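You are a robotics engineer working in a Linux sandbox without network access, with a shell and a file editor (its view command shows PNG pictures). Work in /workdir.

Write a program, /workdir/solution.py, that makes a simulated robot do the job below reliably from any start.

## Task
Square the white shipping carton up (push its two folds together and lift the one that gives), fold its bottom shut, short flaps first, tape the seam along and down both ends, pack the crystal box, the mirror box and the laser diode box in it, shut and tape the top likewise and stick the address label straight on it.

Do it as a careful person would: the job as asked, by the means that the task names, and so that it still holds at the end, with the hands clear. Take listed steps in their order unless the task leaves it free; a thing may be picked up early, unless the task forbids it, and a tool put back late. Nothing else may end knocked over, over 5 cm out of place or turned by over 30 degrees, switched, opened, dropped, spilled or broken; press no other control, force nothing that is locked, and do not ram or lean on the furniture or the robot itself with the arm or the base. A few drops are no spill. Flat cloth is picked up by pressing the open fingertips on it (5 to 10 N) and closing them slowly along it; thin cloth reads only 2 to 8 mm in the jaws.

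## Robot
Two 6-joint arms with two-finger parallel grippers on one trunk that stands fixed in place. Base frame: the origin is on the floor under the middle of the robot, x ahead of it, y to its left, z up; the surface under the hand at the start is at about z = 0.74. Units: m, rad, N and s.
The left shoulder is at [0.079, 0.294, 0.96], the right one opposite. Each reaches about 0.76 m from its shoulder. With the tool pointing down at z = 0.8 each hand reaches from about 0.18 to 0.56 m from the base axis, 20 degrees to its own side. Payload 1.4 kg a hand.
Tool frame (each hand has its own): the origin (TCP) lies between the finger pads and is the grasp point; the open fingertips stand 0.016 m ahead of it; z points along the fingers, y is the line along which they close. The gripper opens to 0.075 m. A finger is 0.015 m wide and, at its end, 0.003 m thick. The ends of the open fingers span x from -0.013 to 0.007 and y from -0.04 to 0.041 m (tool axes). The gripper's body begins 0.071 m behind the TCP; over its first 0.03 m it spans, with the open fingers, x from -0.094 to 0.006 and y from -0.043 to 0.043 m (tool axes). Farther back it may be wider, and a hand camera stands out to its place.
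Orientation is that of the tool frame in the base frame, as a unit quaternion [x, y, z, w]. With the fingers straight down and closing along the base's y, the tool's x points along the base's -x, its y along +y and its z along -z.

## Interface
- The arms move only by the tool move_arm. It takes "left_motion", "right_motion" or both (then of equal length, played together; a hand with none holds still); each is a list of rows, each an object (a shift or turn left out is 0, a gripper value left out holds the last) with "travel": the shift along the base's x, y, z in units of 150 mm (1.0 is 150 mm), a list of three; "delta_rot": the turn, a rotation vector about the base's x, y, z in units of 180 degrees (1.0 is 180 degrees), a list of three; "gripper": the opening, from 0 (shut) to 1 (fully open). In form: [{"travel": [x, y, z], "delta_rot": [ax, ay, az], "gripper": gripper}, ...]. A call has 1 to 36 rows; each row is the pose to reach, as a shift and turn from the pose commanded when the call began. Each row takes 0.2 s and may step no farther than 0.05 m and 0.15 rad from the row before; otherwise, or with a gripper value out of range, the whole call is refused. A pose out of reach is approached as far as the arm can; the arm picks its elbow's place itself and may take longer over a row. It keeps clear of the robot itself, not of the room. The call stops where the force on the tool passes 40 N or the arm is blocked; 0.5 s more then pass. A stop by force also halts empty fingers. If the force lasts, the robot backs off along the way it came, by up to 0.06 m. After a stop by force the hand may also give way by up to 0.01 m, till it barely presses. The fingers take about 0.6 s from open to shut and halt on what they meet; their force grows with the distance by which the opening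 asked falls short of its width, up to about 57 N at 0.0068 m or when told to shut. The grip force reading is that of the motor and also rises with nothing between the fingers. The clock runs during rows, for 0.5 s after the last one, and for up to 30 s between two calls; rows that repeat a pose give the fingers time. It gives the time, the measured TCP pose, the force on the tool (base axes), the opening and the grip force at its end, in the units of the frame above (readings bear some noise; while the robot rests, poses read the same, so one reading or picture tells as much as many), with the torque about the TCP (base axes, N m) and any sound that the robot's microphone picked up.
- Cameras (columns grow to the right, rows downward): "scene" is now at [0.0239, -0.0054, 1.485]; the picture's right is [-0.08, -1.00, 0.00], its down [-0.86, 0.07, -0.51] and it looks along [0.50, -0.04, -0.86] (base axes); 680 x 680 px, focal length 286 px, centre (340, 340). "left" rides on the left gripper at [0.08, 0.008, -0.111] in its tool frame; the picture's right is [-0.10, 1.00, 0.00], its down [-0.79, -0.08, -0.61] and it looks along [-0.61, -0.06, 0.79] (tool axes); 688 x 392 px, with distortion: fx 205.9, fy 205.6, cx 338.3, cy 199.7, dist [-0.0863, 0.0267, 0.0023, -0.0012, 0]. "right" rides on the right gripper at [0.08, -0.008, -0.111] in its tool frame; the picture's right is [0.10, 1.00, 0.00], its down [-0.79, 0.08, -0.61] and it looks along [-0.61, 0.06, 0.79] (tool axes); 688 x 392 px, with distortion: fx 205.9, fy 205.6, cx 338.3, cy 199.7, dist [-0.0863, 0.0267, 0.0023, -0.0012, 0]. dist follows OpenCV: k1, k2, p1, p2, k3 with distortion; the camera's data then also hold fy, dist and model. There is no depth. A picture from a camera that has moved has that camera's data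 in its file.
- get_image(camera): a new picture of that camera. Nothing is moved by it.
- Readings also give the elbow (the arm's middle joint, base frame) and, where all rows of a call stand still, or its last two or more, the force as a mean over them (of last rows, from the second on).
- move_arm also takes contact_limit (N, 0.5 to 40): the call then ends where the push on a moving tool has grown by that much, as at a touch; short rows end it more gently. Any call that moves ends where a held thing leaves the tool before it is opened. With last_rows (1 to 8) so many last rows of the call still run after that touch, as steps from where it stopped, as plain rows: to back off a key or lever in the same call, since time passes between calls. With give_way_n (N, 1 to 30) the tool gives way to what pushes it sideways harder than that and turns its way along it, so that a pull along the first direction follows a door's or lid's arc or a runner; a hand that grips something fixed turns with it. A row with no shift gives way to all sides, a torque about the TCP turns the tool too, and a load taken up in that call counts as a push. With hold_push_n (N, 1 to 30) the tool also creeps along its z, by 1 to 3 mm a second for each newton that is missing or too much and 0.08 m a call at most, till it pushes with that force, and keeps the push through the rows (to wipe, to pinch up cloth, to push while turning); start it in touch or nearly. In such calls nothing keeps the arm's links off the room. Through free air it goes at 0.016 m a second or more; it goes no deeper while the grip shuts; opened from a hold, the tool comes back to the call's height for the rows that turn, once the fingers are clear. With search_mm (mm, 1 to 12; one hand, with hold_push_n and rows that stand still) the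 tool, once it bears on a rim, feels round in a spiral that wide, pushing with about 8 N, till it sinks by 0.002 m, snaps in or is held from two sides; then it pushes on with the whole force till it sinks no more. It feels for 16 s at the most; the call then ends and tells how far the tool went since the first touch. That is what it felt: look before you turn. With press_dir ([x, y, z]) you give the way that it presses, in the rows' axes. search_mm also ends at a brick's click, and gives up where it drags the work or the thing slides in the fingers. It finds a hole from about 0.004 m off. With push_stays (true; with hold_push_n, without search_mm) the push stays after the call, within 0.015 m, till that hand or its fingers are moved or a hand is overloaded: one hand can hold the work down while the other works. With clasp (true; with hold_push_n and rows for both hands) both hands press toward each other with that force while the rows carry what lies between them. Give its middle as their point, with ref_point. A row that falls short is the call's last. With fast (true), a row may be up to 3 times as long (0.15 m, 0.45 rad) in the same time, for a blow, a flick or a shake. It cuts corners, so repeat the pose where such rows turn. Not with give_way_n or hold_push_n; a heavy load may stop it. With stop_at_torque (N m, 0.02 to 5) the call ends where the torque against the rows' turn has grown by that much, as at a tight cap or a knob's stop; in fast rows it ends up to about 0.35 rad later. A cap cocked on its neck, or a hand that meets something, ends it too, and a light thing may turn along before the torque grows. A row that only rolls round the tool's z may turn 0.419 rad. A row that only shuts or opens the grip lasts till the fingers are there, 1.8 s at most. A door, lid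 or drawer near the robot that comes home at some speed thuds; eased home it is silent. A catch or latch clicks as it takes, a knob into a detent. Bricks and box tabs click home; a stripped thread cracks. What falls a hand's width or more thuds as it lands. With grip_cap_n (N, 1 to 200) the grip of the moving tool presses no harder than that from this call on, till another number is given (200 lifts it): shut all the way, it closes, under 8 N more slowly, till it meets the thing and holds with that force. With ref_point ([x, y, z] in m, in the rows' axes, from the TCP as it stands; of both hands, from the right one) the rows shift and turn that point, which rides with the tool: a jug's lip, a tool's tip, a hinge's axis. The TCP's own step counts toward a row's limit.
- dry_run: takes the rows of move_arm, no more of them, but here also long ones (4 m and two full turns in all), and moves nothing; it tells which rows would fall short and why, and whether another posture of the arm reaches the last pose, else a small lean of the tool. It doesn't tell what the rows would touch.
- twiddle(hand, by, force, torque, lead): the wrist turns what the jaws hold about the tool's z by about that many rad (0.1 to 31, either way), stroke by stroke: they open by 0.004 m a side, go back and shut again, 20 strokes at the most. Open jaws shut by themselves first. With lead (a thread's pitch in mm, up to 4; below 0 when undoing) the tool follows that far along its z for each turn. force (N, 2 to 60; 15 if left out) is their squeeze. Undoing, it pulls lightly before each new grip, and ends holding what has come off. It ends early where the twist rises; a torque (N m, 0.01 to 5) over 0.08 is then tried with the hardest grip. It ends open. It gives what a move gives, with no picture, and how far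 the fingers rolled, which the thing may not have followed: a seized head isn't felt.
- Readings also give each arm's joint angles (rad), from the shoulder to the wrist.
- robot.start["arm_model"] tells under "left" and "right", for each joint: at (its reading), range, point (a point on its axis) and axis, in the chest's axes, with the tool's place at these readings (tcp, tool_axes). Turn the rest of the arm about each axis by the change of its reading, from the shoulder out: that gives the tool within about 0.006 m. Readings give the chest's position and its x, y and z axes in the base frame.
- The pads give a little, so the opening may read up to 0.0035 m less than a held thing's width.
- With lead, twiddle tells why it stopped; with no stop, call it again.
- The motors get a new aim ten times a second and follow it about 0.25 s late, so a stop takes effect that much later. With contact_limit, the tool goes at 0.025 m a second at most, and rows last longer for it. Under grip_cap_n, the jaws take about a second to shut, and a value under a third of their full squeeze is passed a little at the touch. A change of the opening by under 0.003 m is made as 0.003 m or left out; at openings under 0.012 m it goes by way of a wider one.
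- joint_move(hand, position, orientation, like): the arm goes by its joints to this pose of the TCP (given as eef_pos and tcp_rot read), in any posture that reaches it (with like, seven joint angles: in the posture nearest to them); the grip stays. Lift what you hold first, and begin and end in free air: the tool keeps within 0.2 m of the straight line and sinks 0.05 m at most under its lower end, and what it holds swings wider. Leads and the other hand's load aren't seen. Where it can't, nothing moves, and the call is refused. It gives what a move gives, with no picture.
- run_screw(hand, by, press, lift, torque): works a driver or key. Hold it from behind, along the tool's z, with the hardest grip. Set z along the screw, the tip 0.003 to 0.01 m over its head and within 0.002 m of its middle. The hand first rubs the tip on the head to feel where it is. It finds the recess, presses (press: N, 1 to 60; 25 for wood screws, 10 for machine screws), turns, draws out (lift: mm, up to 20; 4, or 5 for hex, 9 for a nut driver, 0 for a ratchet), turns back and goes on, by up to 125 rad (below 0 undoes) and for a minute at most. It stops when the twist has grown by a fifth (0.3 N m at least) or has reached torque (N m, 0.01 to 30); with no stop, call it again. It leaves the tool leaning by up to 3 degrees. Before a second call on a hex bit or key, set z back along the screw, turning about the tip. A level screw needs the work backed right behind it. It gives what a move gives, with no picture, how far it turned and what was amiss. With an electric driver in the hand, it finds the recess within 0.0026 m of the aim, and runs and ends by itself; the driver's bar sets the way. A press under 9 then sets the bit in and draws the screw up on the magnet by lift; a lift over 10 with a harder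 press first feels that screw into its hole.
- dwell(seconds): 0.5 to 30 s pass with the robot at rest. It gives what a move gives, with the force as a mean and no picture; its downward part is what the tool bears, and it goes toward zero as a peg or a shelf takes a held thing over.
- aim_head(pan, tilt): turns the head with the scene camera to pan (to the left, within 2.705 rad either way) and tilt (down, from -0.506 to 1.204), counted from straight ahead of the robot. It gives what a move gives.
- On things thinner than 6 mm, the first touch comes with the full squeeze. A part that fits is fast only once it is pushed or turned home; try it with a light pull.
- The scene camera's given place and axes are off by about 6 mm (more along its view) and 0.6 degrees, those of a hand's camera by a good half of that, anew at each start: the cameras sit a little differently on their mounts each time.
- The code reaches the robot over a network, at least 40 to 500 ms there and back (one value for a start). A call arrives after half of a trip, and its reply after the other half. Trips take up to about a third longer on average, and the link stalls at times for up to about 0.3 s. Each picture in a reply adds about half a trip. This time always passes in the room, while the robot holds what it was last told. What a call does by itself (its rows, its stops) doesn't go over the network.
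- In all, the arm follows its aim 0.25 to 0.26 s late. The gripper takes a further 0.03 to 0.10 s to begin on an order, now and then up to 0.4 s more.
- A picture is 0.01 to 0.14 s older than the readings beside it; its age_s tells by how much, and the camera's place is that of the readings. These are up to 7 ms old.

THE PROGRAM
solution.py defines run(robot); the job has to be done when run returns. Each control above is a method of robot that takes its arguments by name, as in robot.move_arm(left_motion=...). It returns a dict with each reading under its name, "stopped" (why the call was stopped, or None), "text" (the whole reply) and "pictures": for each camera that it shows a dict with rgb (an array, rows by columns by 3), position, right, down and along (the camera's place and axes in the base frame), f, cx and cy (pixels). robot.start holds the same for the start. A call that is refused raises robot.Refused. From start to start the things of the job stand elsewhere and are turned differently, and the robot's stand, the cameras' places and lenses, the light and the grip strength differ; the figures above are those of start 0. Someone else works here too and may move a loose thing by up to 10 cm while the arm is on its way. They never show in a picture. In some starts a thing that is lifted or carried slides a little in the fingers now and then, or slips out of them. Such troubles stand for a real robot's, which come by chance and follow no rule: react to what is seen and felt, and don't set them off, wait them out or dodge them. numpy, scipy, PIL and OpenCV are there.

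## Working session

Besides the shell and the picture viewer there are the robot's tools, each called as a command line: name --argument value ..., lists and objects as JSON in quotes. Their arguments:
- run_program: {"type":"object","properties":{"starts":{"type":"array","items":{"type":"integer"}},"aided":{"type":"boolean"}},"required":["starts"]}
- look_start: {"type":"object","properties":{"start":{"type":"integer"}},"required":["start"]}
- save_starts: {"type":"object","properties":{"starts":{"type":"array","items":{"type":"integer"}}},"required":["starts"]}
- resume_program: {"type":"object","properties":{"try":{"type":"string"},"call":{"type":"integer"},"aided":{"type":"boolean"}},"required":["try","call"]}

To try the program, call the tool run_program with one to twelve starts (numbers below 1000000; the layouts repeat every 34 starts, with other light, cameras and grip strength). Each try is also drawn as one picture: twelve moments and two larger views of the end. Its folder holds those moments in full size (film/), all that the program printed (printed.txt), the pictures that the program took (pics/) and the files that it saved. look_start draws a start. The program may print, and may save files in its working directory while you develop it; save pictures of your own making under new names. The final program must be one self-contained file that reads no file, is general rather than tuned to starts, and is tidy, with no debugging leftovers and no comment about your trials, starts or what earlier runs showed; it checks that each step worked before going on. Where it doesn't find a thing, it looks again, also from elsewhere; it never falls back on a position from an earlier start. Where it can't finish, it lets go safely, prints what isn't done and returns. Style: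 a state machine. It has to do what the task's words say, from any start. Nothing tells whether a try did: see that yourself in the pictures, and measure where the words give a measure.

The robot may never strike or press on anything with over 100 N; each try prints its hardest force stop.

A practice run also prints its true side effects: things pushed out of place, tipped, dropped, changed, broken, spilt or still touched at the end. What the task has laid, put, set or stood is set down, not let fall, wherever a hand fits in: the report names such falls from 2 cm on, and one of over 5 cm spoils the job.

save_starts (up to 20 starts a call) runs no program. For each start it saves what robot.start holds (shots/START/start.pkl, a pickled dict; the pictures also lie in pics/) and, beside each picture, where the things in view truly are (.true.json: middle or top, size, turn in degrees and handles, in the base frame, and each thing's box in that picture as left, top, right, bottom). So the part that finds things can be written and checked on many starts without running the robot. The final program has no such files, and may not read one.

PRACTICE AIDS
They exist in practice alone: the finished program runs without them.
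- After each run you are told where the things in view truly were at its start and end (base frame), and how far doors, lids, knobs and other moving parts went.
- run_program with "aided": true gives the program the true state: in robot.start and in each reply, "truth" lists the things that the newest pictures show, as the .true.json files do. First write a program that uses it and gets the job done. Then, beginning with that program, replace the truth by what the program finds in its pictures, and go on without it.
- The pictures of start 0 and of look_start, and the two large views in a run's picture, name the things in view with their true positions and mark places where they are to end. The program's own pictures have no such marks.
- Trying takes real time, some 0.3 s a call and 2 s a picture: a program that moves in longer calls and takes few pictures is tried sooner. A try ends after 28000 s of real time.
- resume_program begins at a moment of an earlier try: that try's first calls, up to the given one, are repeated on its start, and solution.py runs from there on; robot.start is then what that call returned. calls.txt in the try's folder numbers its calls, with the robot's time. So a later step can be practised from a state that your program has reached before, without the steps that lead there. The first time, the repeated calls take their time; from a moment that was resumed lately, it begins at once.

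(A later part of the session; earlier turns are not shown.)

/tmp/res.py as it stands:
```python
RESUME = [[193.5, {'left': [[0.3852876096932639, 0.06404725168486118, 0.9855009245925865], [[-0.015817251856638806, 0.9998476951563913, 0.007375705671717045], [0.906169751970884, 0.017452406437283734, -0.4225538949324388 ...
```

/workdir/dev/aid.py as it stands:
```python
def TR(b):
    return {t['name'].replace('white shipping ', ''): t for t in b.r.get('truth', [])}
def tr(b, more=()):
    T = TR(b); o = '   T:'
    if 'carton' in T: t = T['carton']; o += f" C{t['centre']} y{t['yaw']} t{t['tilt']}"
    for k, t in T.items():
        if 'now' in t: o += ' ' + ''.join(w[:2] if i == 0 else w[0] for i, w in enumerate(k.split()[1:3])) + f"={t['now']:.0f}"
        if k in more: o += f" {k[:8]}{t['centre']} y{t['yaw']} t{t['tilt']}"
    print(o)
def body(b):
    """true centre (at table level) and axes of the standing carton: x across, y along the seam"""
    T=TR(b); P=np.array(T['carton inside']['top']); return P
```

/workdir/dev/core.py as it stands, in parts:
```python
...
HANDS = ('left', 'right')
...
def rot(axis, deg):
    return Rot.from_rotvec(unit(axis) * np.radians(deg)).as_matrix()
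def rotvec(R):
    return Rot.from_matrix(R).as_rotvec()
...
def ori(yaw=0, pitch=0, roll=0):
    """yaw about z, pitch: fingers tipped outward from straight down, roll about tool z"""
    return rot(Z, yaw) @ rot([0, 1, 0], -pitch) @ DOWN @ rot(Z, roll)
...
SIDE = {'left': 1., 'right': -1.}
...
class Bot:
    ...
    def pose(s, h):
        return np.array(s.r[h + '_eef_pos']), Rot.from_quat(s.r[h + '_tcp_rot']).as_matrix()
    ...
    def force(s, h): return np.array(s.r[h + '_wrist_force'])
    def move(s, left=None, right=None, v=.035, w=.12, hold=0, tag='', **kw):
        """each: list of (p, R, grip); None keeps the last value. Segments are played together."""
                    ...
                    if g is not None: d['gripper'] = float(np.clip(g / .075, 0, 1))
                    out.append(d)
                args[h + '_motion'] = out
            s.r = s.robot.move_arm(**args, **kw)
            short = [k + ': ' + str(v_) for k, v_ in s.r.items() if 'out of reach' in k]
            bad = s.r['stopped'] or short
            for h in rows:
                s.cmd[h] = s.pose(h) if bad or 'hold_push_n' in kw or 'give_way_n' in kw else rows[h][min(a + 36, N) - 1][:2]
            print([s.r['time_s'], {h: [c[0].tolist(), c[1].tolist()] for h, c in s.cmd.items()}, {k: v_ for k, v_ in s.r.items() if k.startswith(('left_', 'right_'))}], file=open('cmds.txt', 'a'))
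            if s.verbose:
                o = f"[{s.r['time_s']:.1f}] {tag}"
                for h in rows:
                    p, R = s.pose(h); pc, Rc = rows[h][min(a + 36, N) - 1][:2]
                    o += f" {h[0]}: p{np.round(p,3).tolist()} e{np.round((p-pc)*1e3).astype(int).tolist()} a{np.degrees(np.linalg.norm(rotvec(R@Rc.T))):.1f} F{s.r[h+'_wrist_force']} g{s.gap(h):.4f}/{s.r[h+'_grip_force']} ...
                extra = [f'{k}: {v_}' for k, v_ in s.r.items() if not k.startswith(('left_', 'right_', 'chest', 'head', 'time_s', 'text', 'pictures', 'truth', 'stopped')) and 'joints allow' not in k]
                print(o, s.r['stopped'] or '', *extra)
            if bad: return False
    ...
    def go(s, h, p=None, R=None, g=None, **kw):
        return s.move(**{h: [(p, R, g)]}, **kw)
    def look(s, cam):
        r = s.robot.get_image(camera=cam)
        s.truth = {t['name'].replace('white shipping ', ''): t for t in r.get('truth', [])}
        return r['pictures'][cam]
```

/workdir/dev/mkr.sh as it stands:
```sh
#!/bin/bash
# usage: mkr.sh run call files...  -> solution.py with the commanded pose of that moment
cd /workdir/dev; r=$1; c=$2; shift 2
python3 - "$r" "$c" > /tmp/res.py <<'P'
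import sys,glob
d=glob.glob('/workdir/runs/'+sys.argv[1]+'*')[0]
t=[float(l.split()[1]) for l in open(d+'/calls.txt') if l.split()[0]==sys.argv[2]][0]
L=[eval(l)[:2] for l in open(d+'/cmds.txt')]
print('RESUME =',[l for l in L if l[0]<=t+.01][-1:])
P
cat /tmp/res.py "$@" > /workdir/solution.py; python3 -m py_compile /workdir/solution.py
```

resume_program --try "017_start20" --call 57 --aided true

```text
start 20: the program ran to its end; ended at 236 s after 20 calls; force stops 0; side effects: none; picture: runs/018_start20/film.png
truly, at the start (base frame, m): white shipping carton middle [0.41, -0.111, 0.742], turned -88.0 degrees; crystal box middle [0.315, 0.209, 0.757], turned 171.0 degrees; white shipping carton inside top [0.365, -0.113, 0.818], turned -88.0 degrees; mirror box middle [0.371, 0.118, 0.757], turned -10.0 degrees; laser diode box middle [0.462, 0.199, 0.755], turned 42.0 degrees; address label middle [0.578, 0.125, 0.815], turned -105.0 degrees; white shipping carton front bottom flap middle [0.321, -0.114, 0.742], turned to 0.0 degrees (shut 90.0, open 0.0); white shipping carton left bottom flap middle [0.324, -0.079, 0.748], turned to 0.0 degrees (shut 90.0, open 0.0); white shipping carton back bottom flap middle [0.326, -0.264, 0.751], turned to 0.0 degrees (shut 90.0, open 0.0); white shipping carton left wall middle [0.409, -0.076, 0.748], turned to 2.0 degrees (shut 90.0, open 0.0); white shipping carton back wall middle [0.415, -0.261, 0.751], turned to 178.0 degrees (shut 90.0, open 0.0); white shipping carton left top flap middle [0.493, -0.073, 0.748], turned to 0.0 degrees (shut 90.0, open 0.0); white shipping carton front top flap middle [0.498, -0.108, 0.742], turned to 0.0 degrees (shut 90.0, open 0.0); white shipping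 carton back top flap middle [0.503, -0.258, 0.751], turned to 0.0 degrees (shut 90.0, open 0.0); label feeder middle [0.604, 0.119, 0.777], turned -105.0 degrees
truly, at the end (base frame, m): white shipping carton middle [0.321, -0.162, 0.866], turned -87.0 degrees; crystal box middle [0.315, 0.209, 0.757], turned 171.0 degrees; white shipping carton inside top [0.397, -0.158, 0.911], turned -87.0 degrees; mirror box middle [0.371, 0.118, 0.757], turned -10.0 degrees; laser diode box middle [0.462, 0.199, 0.755], turned 42.0 degrees; address label middle [0.578, 0.125, 0.815], turned -105.0 degrees; white shipping carton front bottom flap middle [0.321, -0.162, 0.955], turned to 1.0 degrees (shut 90.0, open 0.0); white shipping carton left wall middle [0.391, -0.049, 0.866], turned to 88.0 degrees (shut 90.0, open 0.0); white shipping carton back bottom flap middle [0.474, -0.158, 0.955], turned to 1.0 degrees (shut 90.0, open 0.0); white shipping carton left bottom flap middle [0.391, -0.048, 0.951], turned to -0.5 degrees (shut 90.0, open 0.0); white shipping carton right bottom flap middle [0.403, -0.238, 0.931], turned to 61.8 degrees (shut 90.0, open 0.0); white shipping carton back wall middle [0.474, -0.158, 0.866], turned to 92.0 degrees (shut 90.0, open 0.0); white shipping carton left top flap middle [0.391, -0.049, 0.782], turned to 1.3 degrees (shut 90.0, open 0.0); white shipping carton front top flap middle [0.321, -0.162, 0.778], turned to 0.5 degrees (shut 90.0, open 0.0); white shipping carton back top flap middle [0.474, -0.158, 0.778], turned to 0.4 degrees (shut 90.0, open 0.0); label feeder middle [0.604, 0.119, 0.777], turned -105.0 degrees
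truly, parts that move: white shipping carton front bottom flap turns from 90 (shut) to 0 (open) degrees: 0 at the start, 0 to 1 on the way, 1 at the end; white shipping carton left bottom flap turns from 90 (shut) to 0 (open) degrees: 0 at the start, -0.5 to 8.4 on the way, -0.5 at the end; white shipping carton back bottom flap turns from 90 (shut) to 0 (open) degrees: 0 at the start, -20.8 to 12.4 on the way, 1 at the end; white shipping carton left wall turns from 90 (shut) to 0 (open) degrees: 2 at the start, 2 to 89.6 on the way, 88 at the end; white shipping carton back wall turns from 90 (shut) to 0 (open) degrees: 178 at the start, 90.4 to 178 on the way, 92 at the end; white shipping carton left top flap turns from 90 (shut) to 0 (open) degrees: 0 at the start, 0 to 1.3 on the way, 1.3 at the end; white shipping carton front top flap turns from 90 (shut) to 0 (open) degrees: 0 at the start, 0 to 0.6 on the way, 0.5 at the end; white shipping carton back top flap turns from 90 (shut) to 0 (open) degrees: 0 at the start, -1.3 to 0.4 on the way, 0.4 at the end
[ 0.38798858 -0.09069107  0.916     ]
   T: C[0.314, -0.105, 0.866] y-88.0 t90 rib=0 lew=85 leb=3 let=1 riw=85 bab=1 frb=1 baw=95 frt=1 bat=0
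   T: C[0.315, -0.108, 0.866] y-87.0 t90 lew=88 rib=59 leb=8 frb=1 bab=1 riw=88 let=1 baw=92 rit=1 frt=1
60 [ 0.7 -3.4  2. ]
   T: C[0.315, -0.108, 0.866] y-87.0 t90 lew=88 rib=43 leb=8 frb=1 bab=1 let=1 riw=88 baw=92 frt=1 bat=0
   T: C[0.315, -0.108, 0.866] y-87.0 t90 rib=82 lew=88 leb=8 frb=1 riw=88 bab=1 let=1 baw=92 rit=1 frt=1
90 [ 0.  -0.9  3.2]
   T: C[0.315, -0.109, 0.866] y-87.0 t90 lew=88 rib=53 leb=8 frb=1 bab=1 let=1 riw=88 baw=92 frt=1 bat=0
   T: C[0.315, -0.109, 0.866] y-87.0 t90 lew=88 rib=100 leb=8 frb=1 riw=88 bab=1 baw=92 let=1 rit=1 frt=1
110 [-1.3 -0.2  3.5]
   T: C[0.316, -0.112, 0.866] y-86.0 t90 lew=89 rib=61 leb=6 frb=1 bab=1 let=1 riw=89 baw=91 frt=1 bat=0
   T: C[0.316, -0.112, 0.866] y-86.0 t90 lew=89 rib=114 leb=6 riw=89 frb=1 baw=91 bab=1 let=1 rit=1 frt=0
130 [0.8 0.8 3.4]
   T: C[0.316, -0.114, 0.866] y-86.0 t90 lew=88 rib=66 leb=5 frb=1 bab=1 let=1 baw=92 frt=0 bat=0
   T: C[0.317, -0.118, 0.866] y-86.0 t90 rib=128 lew=88 leb=2 baw=92 frb=1 bab=1 let=1 frt=0 bat=0
150 [3.5 3.8 1.9]
   T: C[0.317, -0.119, 0.866] y-86.0 t90 lew=88 rib=67 leb=2 frb=1 bab=1 let=1 baw=92 frt=0 bat=0
   T: C[0.319, -0.159, 0.866] y-87.0 t90 rib=68 lew=88 leb=1 baw=92 frb=1 bab=1 frt=0 let=1 bat=0
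180 [-2.5 -0.5 -0.2]
   T: C[0.319, -0.158, 0.866] y-87.0 t90 frb=1 lew=88 bab=1 leb=0 rib=67 baw=92 let=1 frt=0 bat=0
   T: C[0.321, -0.181, 0.866] y-86.0 t90 rib=62 baw=92 lew=88 leb=0 frb=1 bab=1 frt=0 bat=0 let=1
210 [3.7 2.1 0.2]
   T: C[0.321, -0.162, 0.866] y-87.0 t90 frb=1 lew=88 bab=1 leb=-0 rib=62 baw=92 let=1 frt=0 bat=0
```

```bash
cd /workdir; python3 dev/sheet.py last scene 3 3 "(250,200,520,450)" 1.7
```

```text
/workdir/runs/018_start20 3 (1377, 425)
```

View /workdir/pics/a.png

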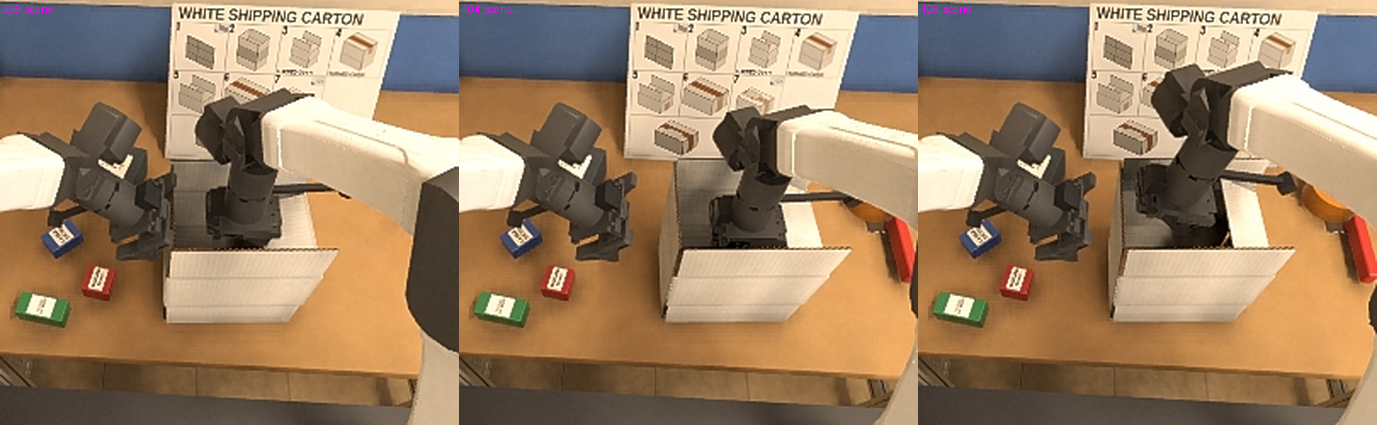

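```bash
cd /workdir; tail -1 runs/018_start20/calls.txt; cat > dev/e8.py <<'E'
def run(robot):
    b=Bot(robot); b.verbose=False
    def loc():
        b.look('scene')
        t=b.truth['carton']; M=rot(Z,t['yaw']+90); C=np.array(t['centre'])+M@[.076,0,0]; C[2]=.916; print(C); return C,M
    C,M=loc()
    def fl(yaw,half,a,r=.055,off=.0,tilt=15):
        N=M@rot(Z,yaw); R=N@ori(0,tilt); a_=np.radians(a)
        tip=C+N@[-(half-r*np.sin(a_)+off*np.cos(a_)),0,r*np.cos(a_)+off*np.sin(a_)]
        return (tip-R@[.005,0,.016],R,0)
    RB=M@ori(90,30)
    b.move(right=[(C+M@[0,-.07,.07],RB),(C+M@[0,-.16,.06],RB,.06),(C+M@[0,-.135,-.01],)],left=[(b.cmd['left'][0]+[0,.03,.03],None,0),fl(-90,.108,0,.055,.04,30)]); tr(b)
    b.go('right',C+M@[0,-.12,-.01],v=.008)
    b.move(left=[fl(-90,.108,a,tilt=30) for a in (0,20,40,60,80,100,120,140)],v=.01); tr(b)
    b.move(left=[fl(-90,.108,90,tilt=30),(C+M@[0,.08,.12],),(C+M@[-.1,.2,.12],M@ori(-50,45))],v=.02); tr(b)
    b.move(right=[(C+M@[0,-.17,.0],),(C+M@[0,-.17,.1],M@ori(0,15),0)]); C,M=loc(); tr(b)
    RB=M@ori(-45,45)
    b.move(left=[(C+M@[-.15,.08,.03],RB,0),(C+M@[-.11,.02,-.0],),(C+M@[-.088,.01,-.005],)],v=.02); tr(b)
    def far(a,r=.055,off=0):
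        R=M@ori(0,18); a_=np.radians(a)
        tip=C+M@[.077-r*np.sin(a_)+off*np.cos(a_),0,.004+r*np.cos(a_)+off*np.sin(a_)]
        return (tip-R@[.005,0,.016],R,0)
    b.move(right=[(C+M@[.11,-.15,.1],M@ori(0,25)),far(0,.07,.04),far(0,.05,.03)],v=.02); tr(b); b.look('scene')
    for A in (15,30,50,70,95):
        b.move(right=[far(A)],v=.008); tr(b); print(A,b.force('right'))
    b.look('scene')
    b.go('right',C+[0.02,0,.11]); tr(b); b.look('scene')
E
dev/mkr.sh 018 77 core.py aid.py e8.py
```

```text
77 235.8 s get_image
```

resume_program --try "018_start20" --call 77 --aided true

```text
start 20: the program ran to its end; ended at 272 s after 18 calls; force stops 0; side effects: pk carton back bottom is still touched; pk carton front bottom is still touched; picture: runs/019_start20/film.png
truly, at the start (base frame, m): white shipping carton middle [0.41, -0.111, 0.742], turned -88.0 degrees; crystal box middle [0.315, 0.209, 0.757], turned 171.0 degrees; white shipping carton inside top [0.365, -0.113, 0.818], turned -88.0 degrees; mirror box middle [0.371, 0.118, 0.757], turned -10.0 degrees; laser diode box middle [0.462, 0.199, 0.755], turned 42.0 degrees; address label middle [0.578, 0.125, 0.815], turned -105.0 degrees; white shipping carton front bottom flap middle [0.321, -0.114, 0.742], turned to 0.0 degrees (shut 90.0, open 0.0); white shipping carton left bottom flap middle [0.324, -0.079, 0.748], turned to 0.0 degrees (shut 90.0, open 0.0); white shipping carton back bottom flap middle [0.326, -0.264, 0.751], turned to 0.0 degrees (shut 90.0, open 0.0); white shipping carton left wall middle [0.409, -0.076, 0.748], turned to 2.0 degrees (shut 90.0, open 0.0); white shipping carton back wall middle [0.415, -0.261, 0.751], turned to 178.0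 degrees (shut 90.0, open 0.0); white shipping carton left top flap middle [0.493, -0.073, 0.748], turned to 0.0 degrees (shut 90.0, open 0.0); white shipping carton front top flap middle [0.498, -0.108, 0.742], turned to 0.0 degrees (shut 90.0, open 0.0); white shipping carton back top flap middle [0.503, -0.258, 0.751], turned to 0.0 degrees (shut 90.0, open 0.0); label feeder middle [0.604, 0.119, 0.777], turned -105.0 degrees
truly, at the end (base frame, m): white shipping carton middle [0.324, -0.167, 0.858], turned -72.0 degrees; crystal box middle [0.315, 0.209, 0.757], turned 171.0 degrees; white shipping carton inside top [0.377, -0.15, 0.928], turned -72.0 degrees; mirror box middle [0.371, 0.118, 0.757], turned -10.0 degrees; laser diode box middle [0.462, 0.199, 0.755], turned 42.0 degrees; address label middle [0.578, 0.125, 0.815], turned -105.0 degrees; white shipping carton back bottom flap middle [0.427, -0.13, 0.997], turned to 2.3 degrees (shut 90.0, open 0.0); white shipping carton front bottom flap middle [0.295, -0.177, 0.942], turned to 2.9 degrees (shut 90.0, open 0.0); white shipping carton back wall middle [0.459, -0.12, 0.915], turned to 88.7 degrees (shut 90.0, open 0.0); white shipping carton right bottom flap middle [0.393, -0.226, 0.946], turned to 61.8 degrees (shut 90.0, open 0.0); white shipping carton left bottom flap middle [0.33, -0.053, 0.965], turned to 10.8 degrees (shut 90.0, open 0.0); white shipping carton front top flap middle [0.355, -0.157, 0.776], turned to 0.1 degrees (shut 90.0, open 0.0); white shipping carton left wall middle [0.357, -0.037, 0.886], turned to 91.3 degrees (shut 90.0, open 0.0); white shipping carton right wall middle [0.426, -0.25, 0.887], turned to 91.3 degrees (shut 90.0, open 0.0); white shipping carton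 back top flap middle [0.491, -0.11, 0.832], turned to -0.9 degrees (shut 90.0, open 0.0); white shipping carton left top flap middle [0.387, -0.028, 0.807], turned to 1.3 degrees (shut 90.0, open 0.0)
truly, parts that move: white shipping carton front bottom flap turns from 90 (shut) to 0 (open) degrees: 0 at the start, 0 to 2.9 on the way, 2.9 at the end; white shipping carton left bottom flap turns from 90 (shut) to 0 (open) degrees: 0 at the start, -0.5 to 23.7 on the way, 10.8 at the end; white shipping carton back bottom flap turns from 90 (shut) to 0 (open) degrees: 0 at the start, -2.7 to 2.6 on the way, 2.3 at the end; white shipping carton left wall turns from 90 (shut) to 0 (open) degrees: 2 at the start, 2 to 91.3 on the way, 91.3 at the end; white shipping carton back wall turns from 90 (shut) to 0 (open) degrees: 178 at the start, 88.7 to 178 on the way, 88.7 at the end; white shipping carton left top flap turns from 90 (shut) to 0 (open) degrees: 0 at the start, 0 to 1.3 on the way, 1.3 at the end; white shipping carton front top flap turns from 90 (shut) to 0 (open) degrees: 0 at the start, -0.3 to 2.4 on the way, 0.1 at the end; white shipping carton back top flap turns from 90 (shut) to 0 (open) degrees: 0 at the start, -0.9 to 1.6 on the way, -0.9 at the end
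[ 0.39689584 -0.15802247  0.916     ]
   T: C[0.321, -0.162, 0.866] y-87.0 t90 leb=-0 riw=88 rib=62 lew=88 rit=1 baw=92 bab=1 frb=1 let=1 bat=0
   T: C[0.318, -0.17, 0.866] y-84.0 t90 riw=86 leb=24 rib=62 lew=86 rit=1 bab=-2 let=1 baw=94 frb=1 bat=2
!! reach  left 8 17 [ 0.393 -0.078  1.036] None
   T: C[0.299, -0.165, 0.866] y-75.0 t90 riw=86 rib=62 leb=11 rit=1 baw=94 bab=-3 frb=0 lew=86 bat=1 frt=-0
[ 0.37241036 -0.14532975  0.916     ]
   T: C[0.299, -0.165, 0.866] y-75.0 t90 leb=11 rib=62 riw=86 lew=86 frb=0 bab=-3 rit=1 baw=94 let=1 frt=-0
   T: C[0.306, -0.167, 0.866] y-74.0 t90 frb=1 frt=-0 rib=62 lew=86 leb=11 riw=86 let=1 baw=94 bab=-2 rit=1
   T: C[0.306, -0.167, 0.866] y-74.0 t90 frb=1 bab=-2 frt=-0 lew=86 rib=62 leb=11 baw=94 riw=86 let=1 rit=1
   T: C[0.301, -0.17, 0.866] y-73.0 t90 bab=3 frb=3 frt=1 rib=62 baw=90 lew=90 leb=11 riw=90 let=1 rit=1
15 [ 2.6 -0.2  2.5]
   T: C[0.3, -0.17, 0.866] y-72.0 t90 bab=2 frb=3 frt=2 rib=62 baw=90 lew=90 leb=11 riw=90 let=1 rit=1
30 [5.9 1.2 4.2]
   T: C[0.299, -0.171, 0.866] y-72.0 t90 bab=2 frb=3 frt=2 rib=62 baw=90 lew=90 leb=11 riw=90 let=1 rit=1
50 [ 6.9 -0.2  6.4]
   T: C[0.299, -0.171, 0.866] y-72.0 t90 bab=2 frb=3 frt=2 rib=62 baw=90 lew=90 leb=11 riw=90 let=1 rit=1
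70 [ 5.   0.  10.1]
   T: C[0.299, -0.171, 0.866] y-72.0 t90 bab=2 frb=3 frt=2 baw=90 rib=62 lew=90 leb=11 riw=90 let=1 rit=1
95 [ 1.7  0.1 13.4]
   T: C[0.324, -0.167, 0.858] y-72.0 t69 bab=2 frb=3 baw=89 rib=62 leb=11 frt=0 lew=91 riw=91 bat=-1 let=1
```

```bash
cd /workdir; python3 dev/sheet.py last scene 4 2 "(280,220,520,430)" 2.2
```

```text
/workdir/runs/019_start20 4 (1056, 924)
```

View /workdir/pics/a.png

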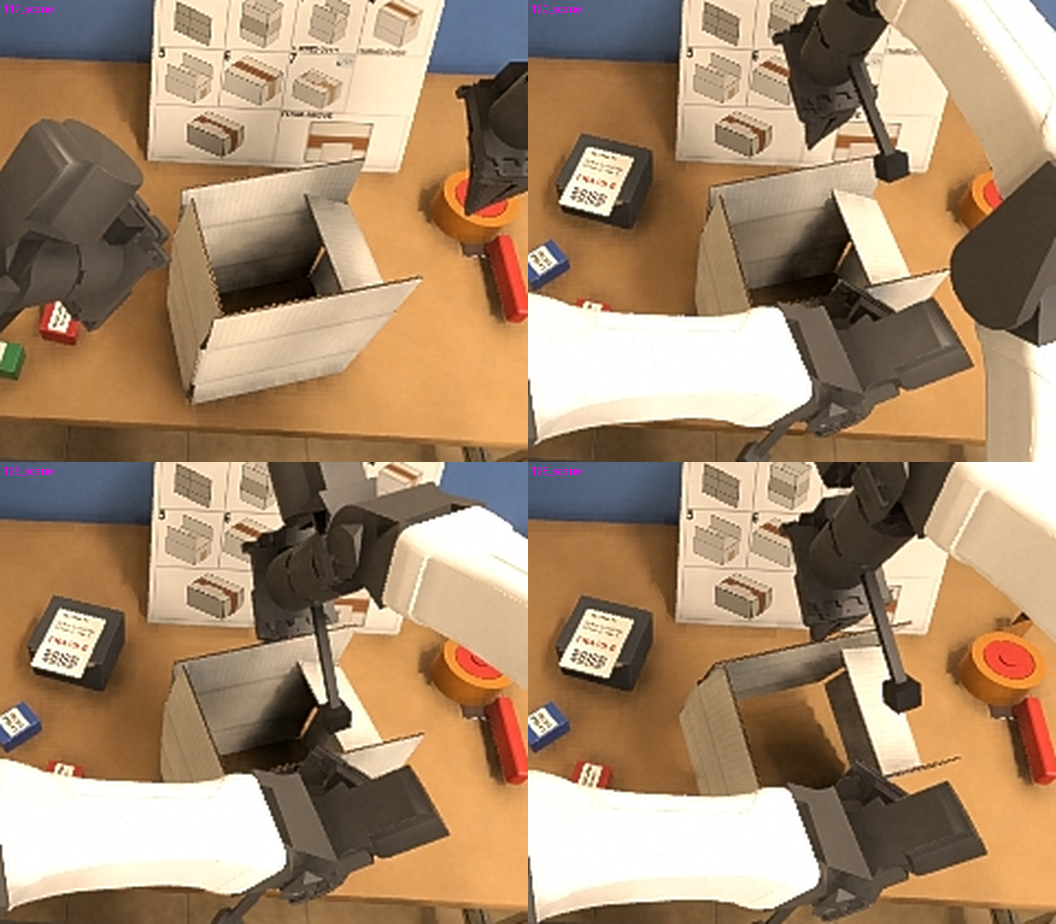

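```bash
cd /workdir; cat > dev/cm.py <<'E'
import sys,glob,numpy as np
from scipy.spatial.transform import Rotation as Rot
d=sorted(glob.glob('/workdir/runs/'+sys.argv[1]+'*'))[-1]
L=[eval(l) for l in open(d+'/cmds.txt')]
for t,c,r in eval('L['+(sys.argv[2] if len(sys.argv)>2 else ':')+']'):
    o=f'{t:6.1f}'
    for h in ('left','right'):
        p=np.array(r[h+'_eef_pos']); e=p-c[h][0]; a=np.degrees((Rot.from_quat(r[h+'_tcp_rot'])*Rot.from_matrix(c[h][1]).inv()).magnitude())
        o+=f" {h[0]} {np.round(p,3).tolist()} e{np.round(e*1e3).astype(int).tolist()} a{a:.0f} F{r[h+'_wrist_force']}"
    print(o)
E
python3 dev/cm.py 019 :5; ls runs/019_start20/film; sed -n '78,84p' runs/019_start20/calls.txt
```

```text
 239.0 l [0.384, -0.011, 0.977] e[-5, -5, -11] a2 F[-1.4, 0.9, -0.6] r [0.405, -0.294, 0.907] e[1, -1, 1] a1 F[1.1, -0.7, 1.0]
 240.2 l [0.384, -0.011, 0.977] e[-5, -5, -11] a2 F[-1.6, 0.8, -0.5] r [0.404, -0.28, 0.904] e[1, -2, -2] a1 F[2.1, -1.1, 0.4]
 244.7 l [0.403, -0.045, 0.924] e[10, 37, 34] a8 F[-3.1, 12.8, 14.9] r [0.406, -0.296, 0.904] e[3, -18, -2] a5 F[-1.1, -4.7, 2.8]
 248.9 l [0.283, 0.032, 1.025] e[-4, -5, -11] a2 F[1.3, -1.1, 0.3] r [0.406, -0.283, 0.907] e[3, -5, 1] a2 F[0.1, -0.6, 0.8]
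 252.9 l [0.283, 0.032, 1.024] e[-4, -5, -12] a2 F[0.6, -0.5, 2.1] r [0.406, -0.327, 1.014] e[0, 1, -2] a1 F[-1.4, 0.0, -1.4]
00_189s.png
01_200s.png
02_211s.png
03_222s.png
04_235s.png
05_236s.png
06_249s.png
07_253s.png
08_261s.png
09_270s.png
10_272s.png
11_272s.png
78 236.2 s get_image
79 239.0 s move_arm
80 240.2 s move_arm
81 244.7 s move_arm
82 248.9 s move_arm
83 252.9 s move_arm
84 253.2 s get_image
```

```bash
cd /workdir; cat >> dev/core.py <<'E'
    def track(s, left=None, right=None, limit=.05, gain=.8, v=.015, w=.08, again=0, keep=False, **kw):
        """Goes through the waypoints one call each, aiming beyond them by what the soft arms lag."""
        paths = {h: p for h, p in (('left', left), ('right', right)) if p is not None}
        if not hasattr(s, 'lag'): s.lag = {}
        for h in paths:
            if not keep or h not in s.lag: s.lag[h] = (np.zeros(3), np.zeros(3))
        n = max(len(p) for p in paths.values())
        for i in range(n + again):
            aim = {h: P[min(i, len(P) - 1)] for h, P in paths.items()}
            ok = s.move(**{h: [(p + s.lag[h][0], Rot.from_rotvec(s.lag[h][1]).as_matrix() @ R, g)] for h, (p, R, g) in aim.items()}, v=v, w=w, **kw)
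            for h, (p, R, g) in aim.items():
                pm, Rm = s.pose(h)
                s.lag[h] = (cap(s.lag[h][0] + gain * (p - pm), limit), cap(s.lag[h][1] + gain * rotvec(R @ Rm.T), limit * 5))
            if not ok: return False
        return True
def cap(v, m):
    return v * min(1., m / max(np.linalg.norm(v), 1e-9))
def at(point, R, local, g):
    """The waypoint that brings the tool's local point to the given place."""
    return (np.asarray(point) - R @ local, R, g)
E
cat > dev/e8.py <<'E'
def run(robot):
    b=Bot(robot); b.verbose=False
    def loc():
        b.look('scene')
        t=b.truth['carton']; M=rot(Z,t['yaw']+90); C=np.array(t['centre'])+M@[.076,0,0]; C[2]=.916; print(C); return C,M
    def st(tag):
        print(tag,*[f"{h[0]} lag{np.round(b.lag[h][0]*1e3).astype(int).tolist()} F{b.force(h).tolist()}" for h in b.lag]); tr(b)
    C,M=loc()
    def fl(h,a,r=.058,off=.0):
        s=SIDE[h]; a_=np.radians(a)
        return at(C+M@[0,s*(.111-r*np.sin(a_)+off*np.cos(a_)),r*np.cos(a_)+off*np.sin(a_)],M@ori(-90*s,30),[0,0,.016],0)
    def back(h,d):
        s=SIDE[h]; return at(C+M@[0,s*(.113+d),-.015],M@ori(-90*s,45),[-.01,0,.016],.06)
    for h,o in (('right','left'),('left','right')):
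        s=SIDE[o]
        b.move(**{h:[fl(h,0,off=.04)],o:[at(C+M@[0,s*.15,.06],M@ori(-90*s,35),[0,0,.016],None),back(o,.02)]})
        b.track(**{h:[fl(h,0,off=.02)]+[fl(h,a) for a in (0,15,30,45,60,80,100,115)],o:[back(o,.01),back(o,0)]}); st(h)
        b.move(**{h:[fl(h,50),fl(h,20,.07)],o:[back(o,.03)]},v=.02); tr(b)
        b.move(**{o:[fl(o,0,off=.04)]})
    C,M=loc()
    def strad(h,x,z,th,g,fing=-1):
        s=SIDE[h]; R=M@rot([0,1,0],-th)@ori(-90*s,25)
        return at(C+M@[.077+x,s*.07,z+.003],R,[.004,fing*s*(g/2+.002),.016],g)
    both=lambda L:{h:[strad(h,*a) for a in L] for h in HANDS}
    b.move(**{h:[(strad(h,-.055,.09,10,.075)[0]+M@[0,SIDE[h]*.06,-.01],strad(h,-.055,.09,10,.075)[1],0.),strad(h,-.055,.085,10,.075)] for h in HANDS}); b.look('scene')
    b.track(**both([(-.055,z,10,.075) for z in (.05,.02,-.005,-.005)])); st('down'); b.look('scene')
    b.track(**both([(-.055,-.005,th,.075) for th in (28,45)]),keep=True); st('pitch')
    b.track(**both([(-.055,-.005,45,g) for g in (.06,.048,.036)]),keep=True); st('close'); b.look('scene')
    b.track(**both([(-.036,.02,35,.042,1),(-.044,.01,22,.05,1),(-.048,-.004,10,.055,1),(-.048,-.008,10,.055,1)]),keep=True); st('flat'); b.look('scene')
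    b.move(**both([(-.035,.05,10,.07,1),(-.035,.09,15,.07,1)]),v=.015); tr(b); b.look('scene')
E
dev/mkr.sh 017 57 core.py aid.py e8.py
```

```text
(no output)
```

resume_program --try "017_start20" --call 57 --aided true

```text
start 20: the program ran to its end; ended at 253 s after 46 calls; force stops 0; side effects: none; picture: runs/020_start20/film.png
truly, at the start (base frame, m): white shipping carton middle [0.41, -0.111, 0.742], turned -88.0 degrees; crystal box middle [0.315, 0.209, 0.757], turned 171.0 degrees; white shipping carton inside top [0.365, -0.113, 0.818], turned -88.0 degrees; mirror box middle [0.371, 0.118, 0.757], turned -10.0 degrees; laser diode box middle [0.462, 0.199, 0.755], turned 42.0 degrees; address label middle [0.578, 0.125, 0.815], turned -105.0 degrees; white shipping carton front bottom flap middle [0.321, -0.114, 0.742], turned to 0.0 degrees (shut 90.0, open 0.0); white shipping carton left bottom flap middle [0.324, -0.079, 0.748], turned to 0.0 degrees (shut 90.0, open 0.0); white shipping carton back bottom flap middle [0.326, -0.264, 0.751], turned to 0.0 degrees (shut 90.0, open 0.0); white shipping carton left wall middle [0.409, -0.076, 0.748], turned to 2.0 degrees (shut 90.0, open 0.0); white shipping carton back wall middle [0.415, -0.261, 0.751], turned to 178.0 degrees (shut 90.0, open 0.0); white shipping carton left top flap middle [0.493, -0.073, 0.748], turned to 0.0 degrees (shut 90.0, open 0.0); white shipping carton front top flap middle [0.498, -0.108, 0.742], turned to 0.0 degrees (shut 90.0, open 0.0); white shipping carton back top flap middle [0.503, -0.258, 0.751], turned to 0.0 degrees (shut 90.0, open 0.0); label feeder middle [0.604, 0.119, 0.777], turned -105.0 degrees
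truly, at the end (base frame, m): white shipping carton middle [0.249, -0.05, 0.866], turned -89.0 degrees; crystal box middle [0.315, 0.209, 0.757], turned 171.0 degrees; white shipping carton inside top [0.326, -0.048, 0.911], turned -89.0 degrees; mirror box middle [0.371, 0.118, 0.757], turned -10.0 degrees; laser diode box middle [0.462, 0.199, 0.755], turned 42.0 degrees; address label middle [0.578, 0.125, 0.815], turned -105.0 degrees; white shipping carton back bottom flap middle [0.404, -0.05, 0.955], turned to -1.6 degrees (shut 90.0, open 0.0); white shipping carton left bottom flap middle [0.323, 0.03, 0.934], turned to 56.6 degrees (shut 90.0, open 0.0); white shipping carton right bottom flap middle [0.328, -0.13, 0.934], turned to 56.4 degrees (shut 90.0, open 0.0); white shipping carton back wall middle [0.403, -0.05, 0.866], turned to 91.5 degrees (shut 90.0, open 0.0); white shipping carton left wall middle [0.323, 0.062, 0.866], turned to 88.5 degrees (shut 90.0, open 0.0); white shipping carton right wall middle [0.328, -0.162, 0.866], turned to 88.5 degrees (shut 90.0, open 0.0); white shipping carton front bottom flap middle [0.248, -0.05, 0.955], turned to -1.2 degrees (shut 90.0, open 0.0); white shipping carton left top flap middle [0.323, 0.061, 0.782], turned to 1.3 degrees (shut 90.0, open 0.0); white shipping carton back top flap middle [0.403, -0.05, 0.778], turned to -0.7 degrees (shut 90.0, open 0.0); white shipping carton right top flap middle [0.328, -0.161, 0.782], turned to 1.3 degrees (shut 90.0, open 0.0)
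truly, parts that move: white shipping carton front bottom flap turns from 90 (shut) to 0 (open) degrees: 0 at the start, -5.6 to 1 on the way, -1.2 at the end; white shipping carton left bottom flap turns from 90 (shut) to 0 (open) degrees: 0 at the start, 0 to 102.7 on the way, 56.6 at the end; white shipping carton back bottom flap turns from 90 (shut) to 0 (open) degrees: 0 at the start, -4.1 to 13.6 on the way, -1.6 at the end; white shipping carton left wall turns from 90 (shut) to 0 (open) degrees: 2 at the start, 2 to 89.8 on the way, 88.5 at the end; white shipping carton back wall turns from 90 (shut) to 0 (open) degrees: 178 at the start, 90.2 to 178 on the way, 91.5 at the end; white shipping carton left top flap turns from 90 (shut) to 0 (open) degrees: 0 at the start, 0 to 1.3 on the way, 1.3 at the end; white shipping carton front top flap turns from 90 (shut) to 0 (open) degrees: 0 at the start, -0.3 to 0.6 on the way, -0.2 at the end; white shipping carton back top flap turns from 90 (shut) to 0 (open) degrees: 0 at the start, -6.9 to 10.6 on the way, -0.7 at the end
[ 0.38898842 -0.09067362  0.916     ]
right l lag[4, 0, 13] F[4.6, -0.7, -0.3] r lag[-5, -2, -7] F[0.6, 0.1, 2.0]
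   T: C[0.314, -0.111, 0.866] y-88.0 t90 rib=104 lew=88 leb=1 riw=88 baw=92 frb=1 bab=1 let=1 rit=1 frt=0
   T: C[0.311, -0.121, 0.866] y-88.0 t90 rib=54 lew=88 leb=1 bab=1 frb=1 let=1 riw=88 baw=92 rit=1 frt=0
left l lag[-4, 1, 4] F[0.3, -0.5, 1.5] r lag[-9, -3, -8] F[-0.3, -1.0, -2.5]
   T: C[0.316, -0.052, 0.866] y-87.0 t90 riw=87 leb=81 baw=93 rib=55 frb=-1 rit=1 lew=87 frt=-0 bab=-1 bat=0
   T: C[0.313, -0.047, 0.866] y-89.0 t90 leb=53 frb=-1 riw=87 bab=-1 rib=55 lew=87 baw=93 rit=1 let=1 frt=-0
[ 0.38898842 -0.04567362  0.916     ]
down l lag[1, 12, -3] F[1.3, -0.3, 3.4] r lag[-3, -7, -9] F[-0.3, 0.8, 3.6]
   T: C[0.314, -0.047, 0.866] y-89.0 t90 rib=89 leb=90 bab=-1 baw=93 riw=87 lew=87 frb=-1 rit=1 bat=1 let=1
pitch l lag[-5, 14, -5] F[3.0, -4.6, 1.8] r lag[-10, -7, -14] F[2.6, -0.4, 1.6]
   T: C[0.306, -0.047, 0.866] y-90.0 t90 rib=87 leb=82 bab=7 riw=88 lew=88 baw=92 frb=-1 rit=1 let=1 bat=-0
close l lag[-28, 14, -39] F[3.8, 1.2, 8.1] r lag[-28, -7, -41] F[0.6, -3.6, 9.2]
   T: C[0.286, -0.046, 0.866] y-91.0 t90 bab=8 leb=67 rib=74 baw=91 riw=89 lew=89 frb=-1 bat=-6 rit=1 let=1
flat l lag[-32, 26, -29] F[1.8, -0.9, 11.5] r lag[-33, -17, -34] F[1.0, 0.8, 14.5]
   T: C[0.252, -0.05, 0.866] y-88.0 t90 bab=-4 rib=94 leb=99 baw=92 riw=88 lew=88 frb=-1 bat=-7 rit=1 let=1
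   T: C[0.249, -0.05, 0.866] y-89.0 t90 bab=-2 leb=57 rib=56 baw=92 lew=88 riw=88 frb=-1 let=1 bat=-1 rit=1
```

```bash
cd /workdir; python3 dev/sheet.py last scene 6 3 "(270,210,520,430)" 1.8
```

```text
/workdir/runs/020_start20 6 (1350, 792)
```

View /workdir/pics/a.png

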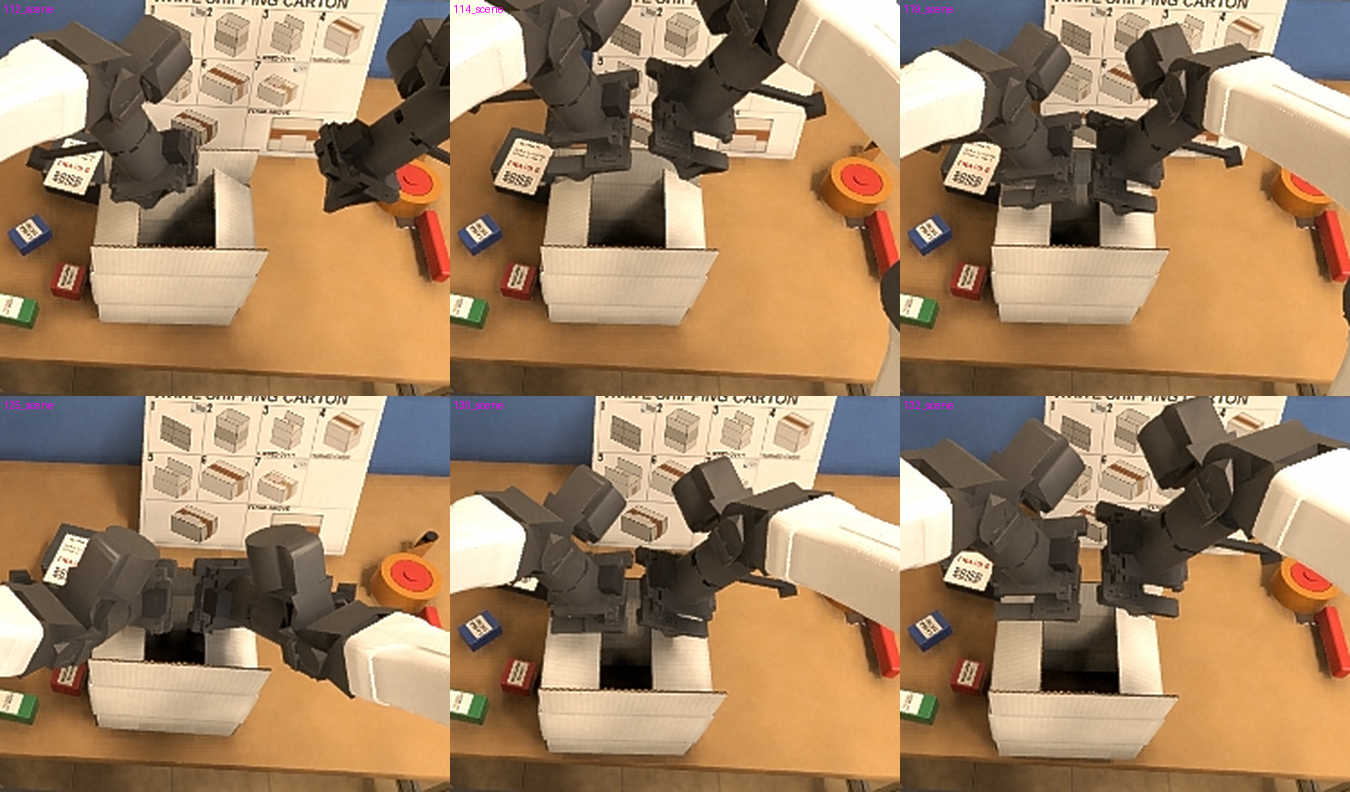

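```bash
cd /workdir; python3 - <<'E'
s=open('dev/core.py').read()
s=s.replace("if k.startswith(('left_', 'right_'))}], file","if k.startswith(('left_', 'right_'))}, tag, trs(s)], file")
open('dev/core.py','w').write(s)
open('dev/aid.py','w').write('''def TR(b):
    return {t['name'].replace('white shipping ', ''): t for t in b.r.get('truth', [])}
def trs(b, more=()):
    T = TR(b); o = ''
    if 'carton' in T: t = T['carton']; o += f"C{t['centre']} y{t['yaw']:.0f} t{t['tilt']}"
    A = {k.split()[1][:2] + k.split()[2][0]: t['now'] for k, t in T.items() if 'now' in t}
    if 'baw' in A: o += f" w{180 - A['baw']:.0f}"
    for k in sorted(A, key=lambda k: k[::-1]):
        if k[2] != 'w' and abs(A[k]) > 2.5: o += f' {k}={A[k]:.0f}'
    for k, t in T.items():
        if k in more: o += f" {k[:8]}{t['centre']} y{t['yaw']} t{t['tilt']}"
    return o
def tr(b, more=()): print('   T:', trs(b, more))
''')
s=open('dev/cm.py').read()
s=s.replace("for t,c,r in","for t,c,r,*x in").replace("    print(o)","    print(o.replace(', ',',').replace('0.','.'),*x)")
s=s.replace("F{r[h+'_wrist_force']}","F{np.round(r[h+'_wrist_force']).astype(int).tolist()}").replace("np.round(p,3).tolist()","np.round(p*1e3).astype(int).tolist()").replace(".replace('0.','.')","")
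open('dev/cm.py','w').write(s)
E
python3 dev/cm.py 020 :26
```

```text
 195.8 l [383,56,896] e[-3,-5,-9] a3 F[0,0,2] r [392,-248,987] e[0,1,-1] a1 F[0,0,0]
 197.0 l [381,48,893] e[-6,-3,-13] a2 F[-1,1,1] r [392,-230,987] e[0,0,-1] a1 F[0,-1,1]
 198.5 l [386,41,904] e[-5,-2,-12] a2 F[-2,2,0] r [392,-213,987] e[2,-4,-2] a2 F[5,0,2]
 199.7 l [386,42,904] e[-6,-1,-12] a2 F[-1,3,0] r [390,-202,986] e[1,-10,-2] a3 F[0,-2,1]
 200.9 l [387,44,904] e[-5,2,-13] a2 F[-1,4,1] r [390,-188,981] e[1,-16,0] a4 F[-5,-4,0]
 202.1 l [387,44,904] e[-5,4,-14] a2 F[0,3,1] r [391,-170,972] e[1,-16,0] a5 F[1,-4,2]
 203.3 l [387,43,904] e[-5,6,-15] a2 F[-1,4,1] r [391,-158,959] e[2,-15,1] a4 F[0,-4,2]
 204.6 l [387,43,904] e[-5,8,-16] a3 F[0,4,1] r [391,-151,944] e[2,-14,5] a4 F[0,-4,4]
 205.8 l [387,42,904] e[-4,9,-16] a3 F[-1,3,1] r [392,-145,923] e[4,-7,7] a3 F[2,-2,4]
 207.0 l [388,30,910] e[-3,-2,-12] a2 F[5,-1,0] r [391,-145,906] e[5,4,7] a1 F[1,0,2]
 209.0 l [382,66,892] e[-4,-5,-14] a2 F[1,-1,0] r [390,-183,991] e[-1,2,-5] a1 F[3,1,0]
 210.4 l [382,65,975] e[-5,-4,-12] a2 F[-4,3,-2] r [390,-183,991] e[-1,3,-5] a1 F[0,0,-1]
 212.2 l [381,65,976] e[-5,-3,-12] a2 F[-1,0,0] r [396,-238,925] e[4,4,20] a2 F[0,-3,10]
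 213.4 l [381,45,976] e[-5,-3,-12] a2 F[-2,2,0] r [397,-230,925] e[5,2,19] a2 F[1,-4,9]
 214.7 l [386,29,985] e[-5,-2,-12] a2 F[-4,2,-2] r [398,-222,924] e[11,2,34] a5 F[0,-6,16]
 215.9 l [385,20,985] e[-6,5,-12] a2 F[-1,2,1] r [398,-222,922] e[16,2,47] a7 F[0,-8,23]
 217.1 l [390,12,980] e[-3,16,-13] a4 F[2,4,2] r [396,-222,917] e[19,2,56] a9 F[-2,-10,26]
 218.3 l [390,-5,971] e[-2,21,-12] a5 F[-3,8,0] r [396,-222,917] e[21,2,59] a9 F[-2,-11,28]
 219.7 l [394,-20,960] e[4,22,-11] a6 F[5,2,4] r [402,-222,916] e[27,2,58] a10 F[-3,-9,25]
 220.9 l [395,-27,951] e[10,24,0] a7 F[2,6,6] r [404,-222,916] e[33,1,56] a11 F[-3,-9,24]
 222.1 l [397,-30,943] e[17,22,21] a8 F[1,8,13] r [406,-222,916] e[39,1,54] a12 F[-2,-8,25]
 223.5 l [374,-54,880] e[1,-7,-9] a4 F[0,0,2] r [366,-220,864] e[4,3,-1] a1 F[0,-1,-2]
 225.7 l [383,0,979] e[-4,-4,-16] a2 F[-2,1,-2] r [390,-251,901] e[-1,1,-4] a2 F[-1,1,-1]
 227.2 l [383,0,979] e[-4,-4,-16] a2 F[0,1,-1] r [391,-250,984] e[-1,0,-4] a1 F[0,0,-2]
 229.6 l [441,24,1015] e[-5,-4,-12] a2 F[-6,4,-3] r [447,-117,1026] e[-1,0,-1] a1 F[-4,-2,-3]
 231.5 l [442,23,977] e[-4,-5,-15] a2 F[3,-2,2] r [448,-116,989] e[0,2,-2] a1 F[6,1,2]
```

```bash
cd /workdir; python3 - <<'E'
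s=open('dev/e8.py').read()
a=s.index("    for h,o in"); b=s.index("    C,M=loc()\n    def strad")
s=s[:a]+'''    for h,o in (('right','left'),('left','right')):
        s=SIDE[o]
        b.move(**{h:[fl(h,0,off=.04)],o:[at(C+M@[0,s*.15,.06],M@ori(-90*s,35),[0,0,.016],None),back(o,.025)]},tag='near')
        b.track(**{h:[fl(h,0,off=.02)]+[fl(h,a) for a in (0,15,30,45,60,75,90)],o:[back(o,.01),back(o,0)]},tag='fold')
        b.move(**{h:[(b.pose(h)[0]+.06*Z,)],o:[back(o,.03)]},v=.02,tag='up')
        b.move(**{o:[fl(o,0,off=.04)]})
        C,M=loc()
'''+s[b+14:]
a=s.index("    b.track(**both([(-.055,z")
s=s[:a]+'''    D=-.018
    b.track(**both([(-.055,z,10,.075) for z in (.04,.01,D,D)]),tag='down')
    b.track(**both([(-.055,D,th,.075) for th in (28,45)]),keep=True,tag='pitch')
    b.track(**both([(-.055,D,45,g) for g in (.066,.057,.048,.044)]),keep=True,tag='close'); b.look('scene')
    b.track(**both([(-.035,.028,45,.044,1),(-.042,.02,32,.05,1),(-.047,.008,20,.055,1),(-.048,-.004,10,.055,1),(-.048,-.008,10,.055,1)]),keep=True,tag='flat'); b.look('scene')
    b.move(**both([(-.035,.05,10,.07,1),(-.035,.09,15,.07,1)]),v=.015); tr(b); b.look('scene')
'''
open('dev/e8.py','w').write(s)
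E
dev/mkr.sh 017 57 core.py aid.py e8.py
```

```text
(no output)
```

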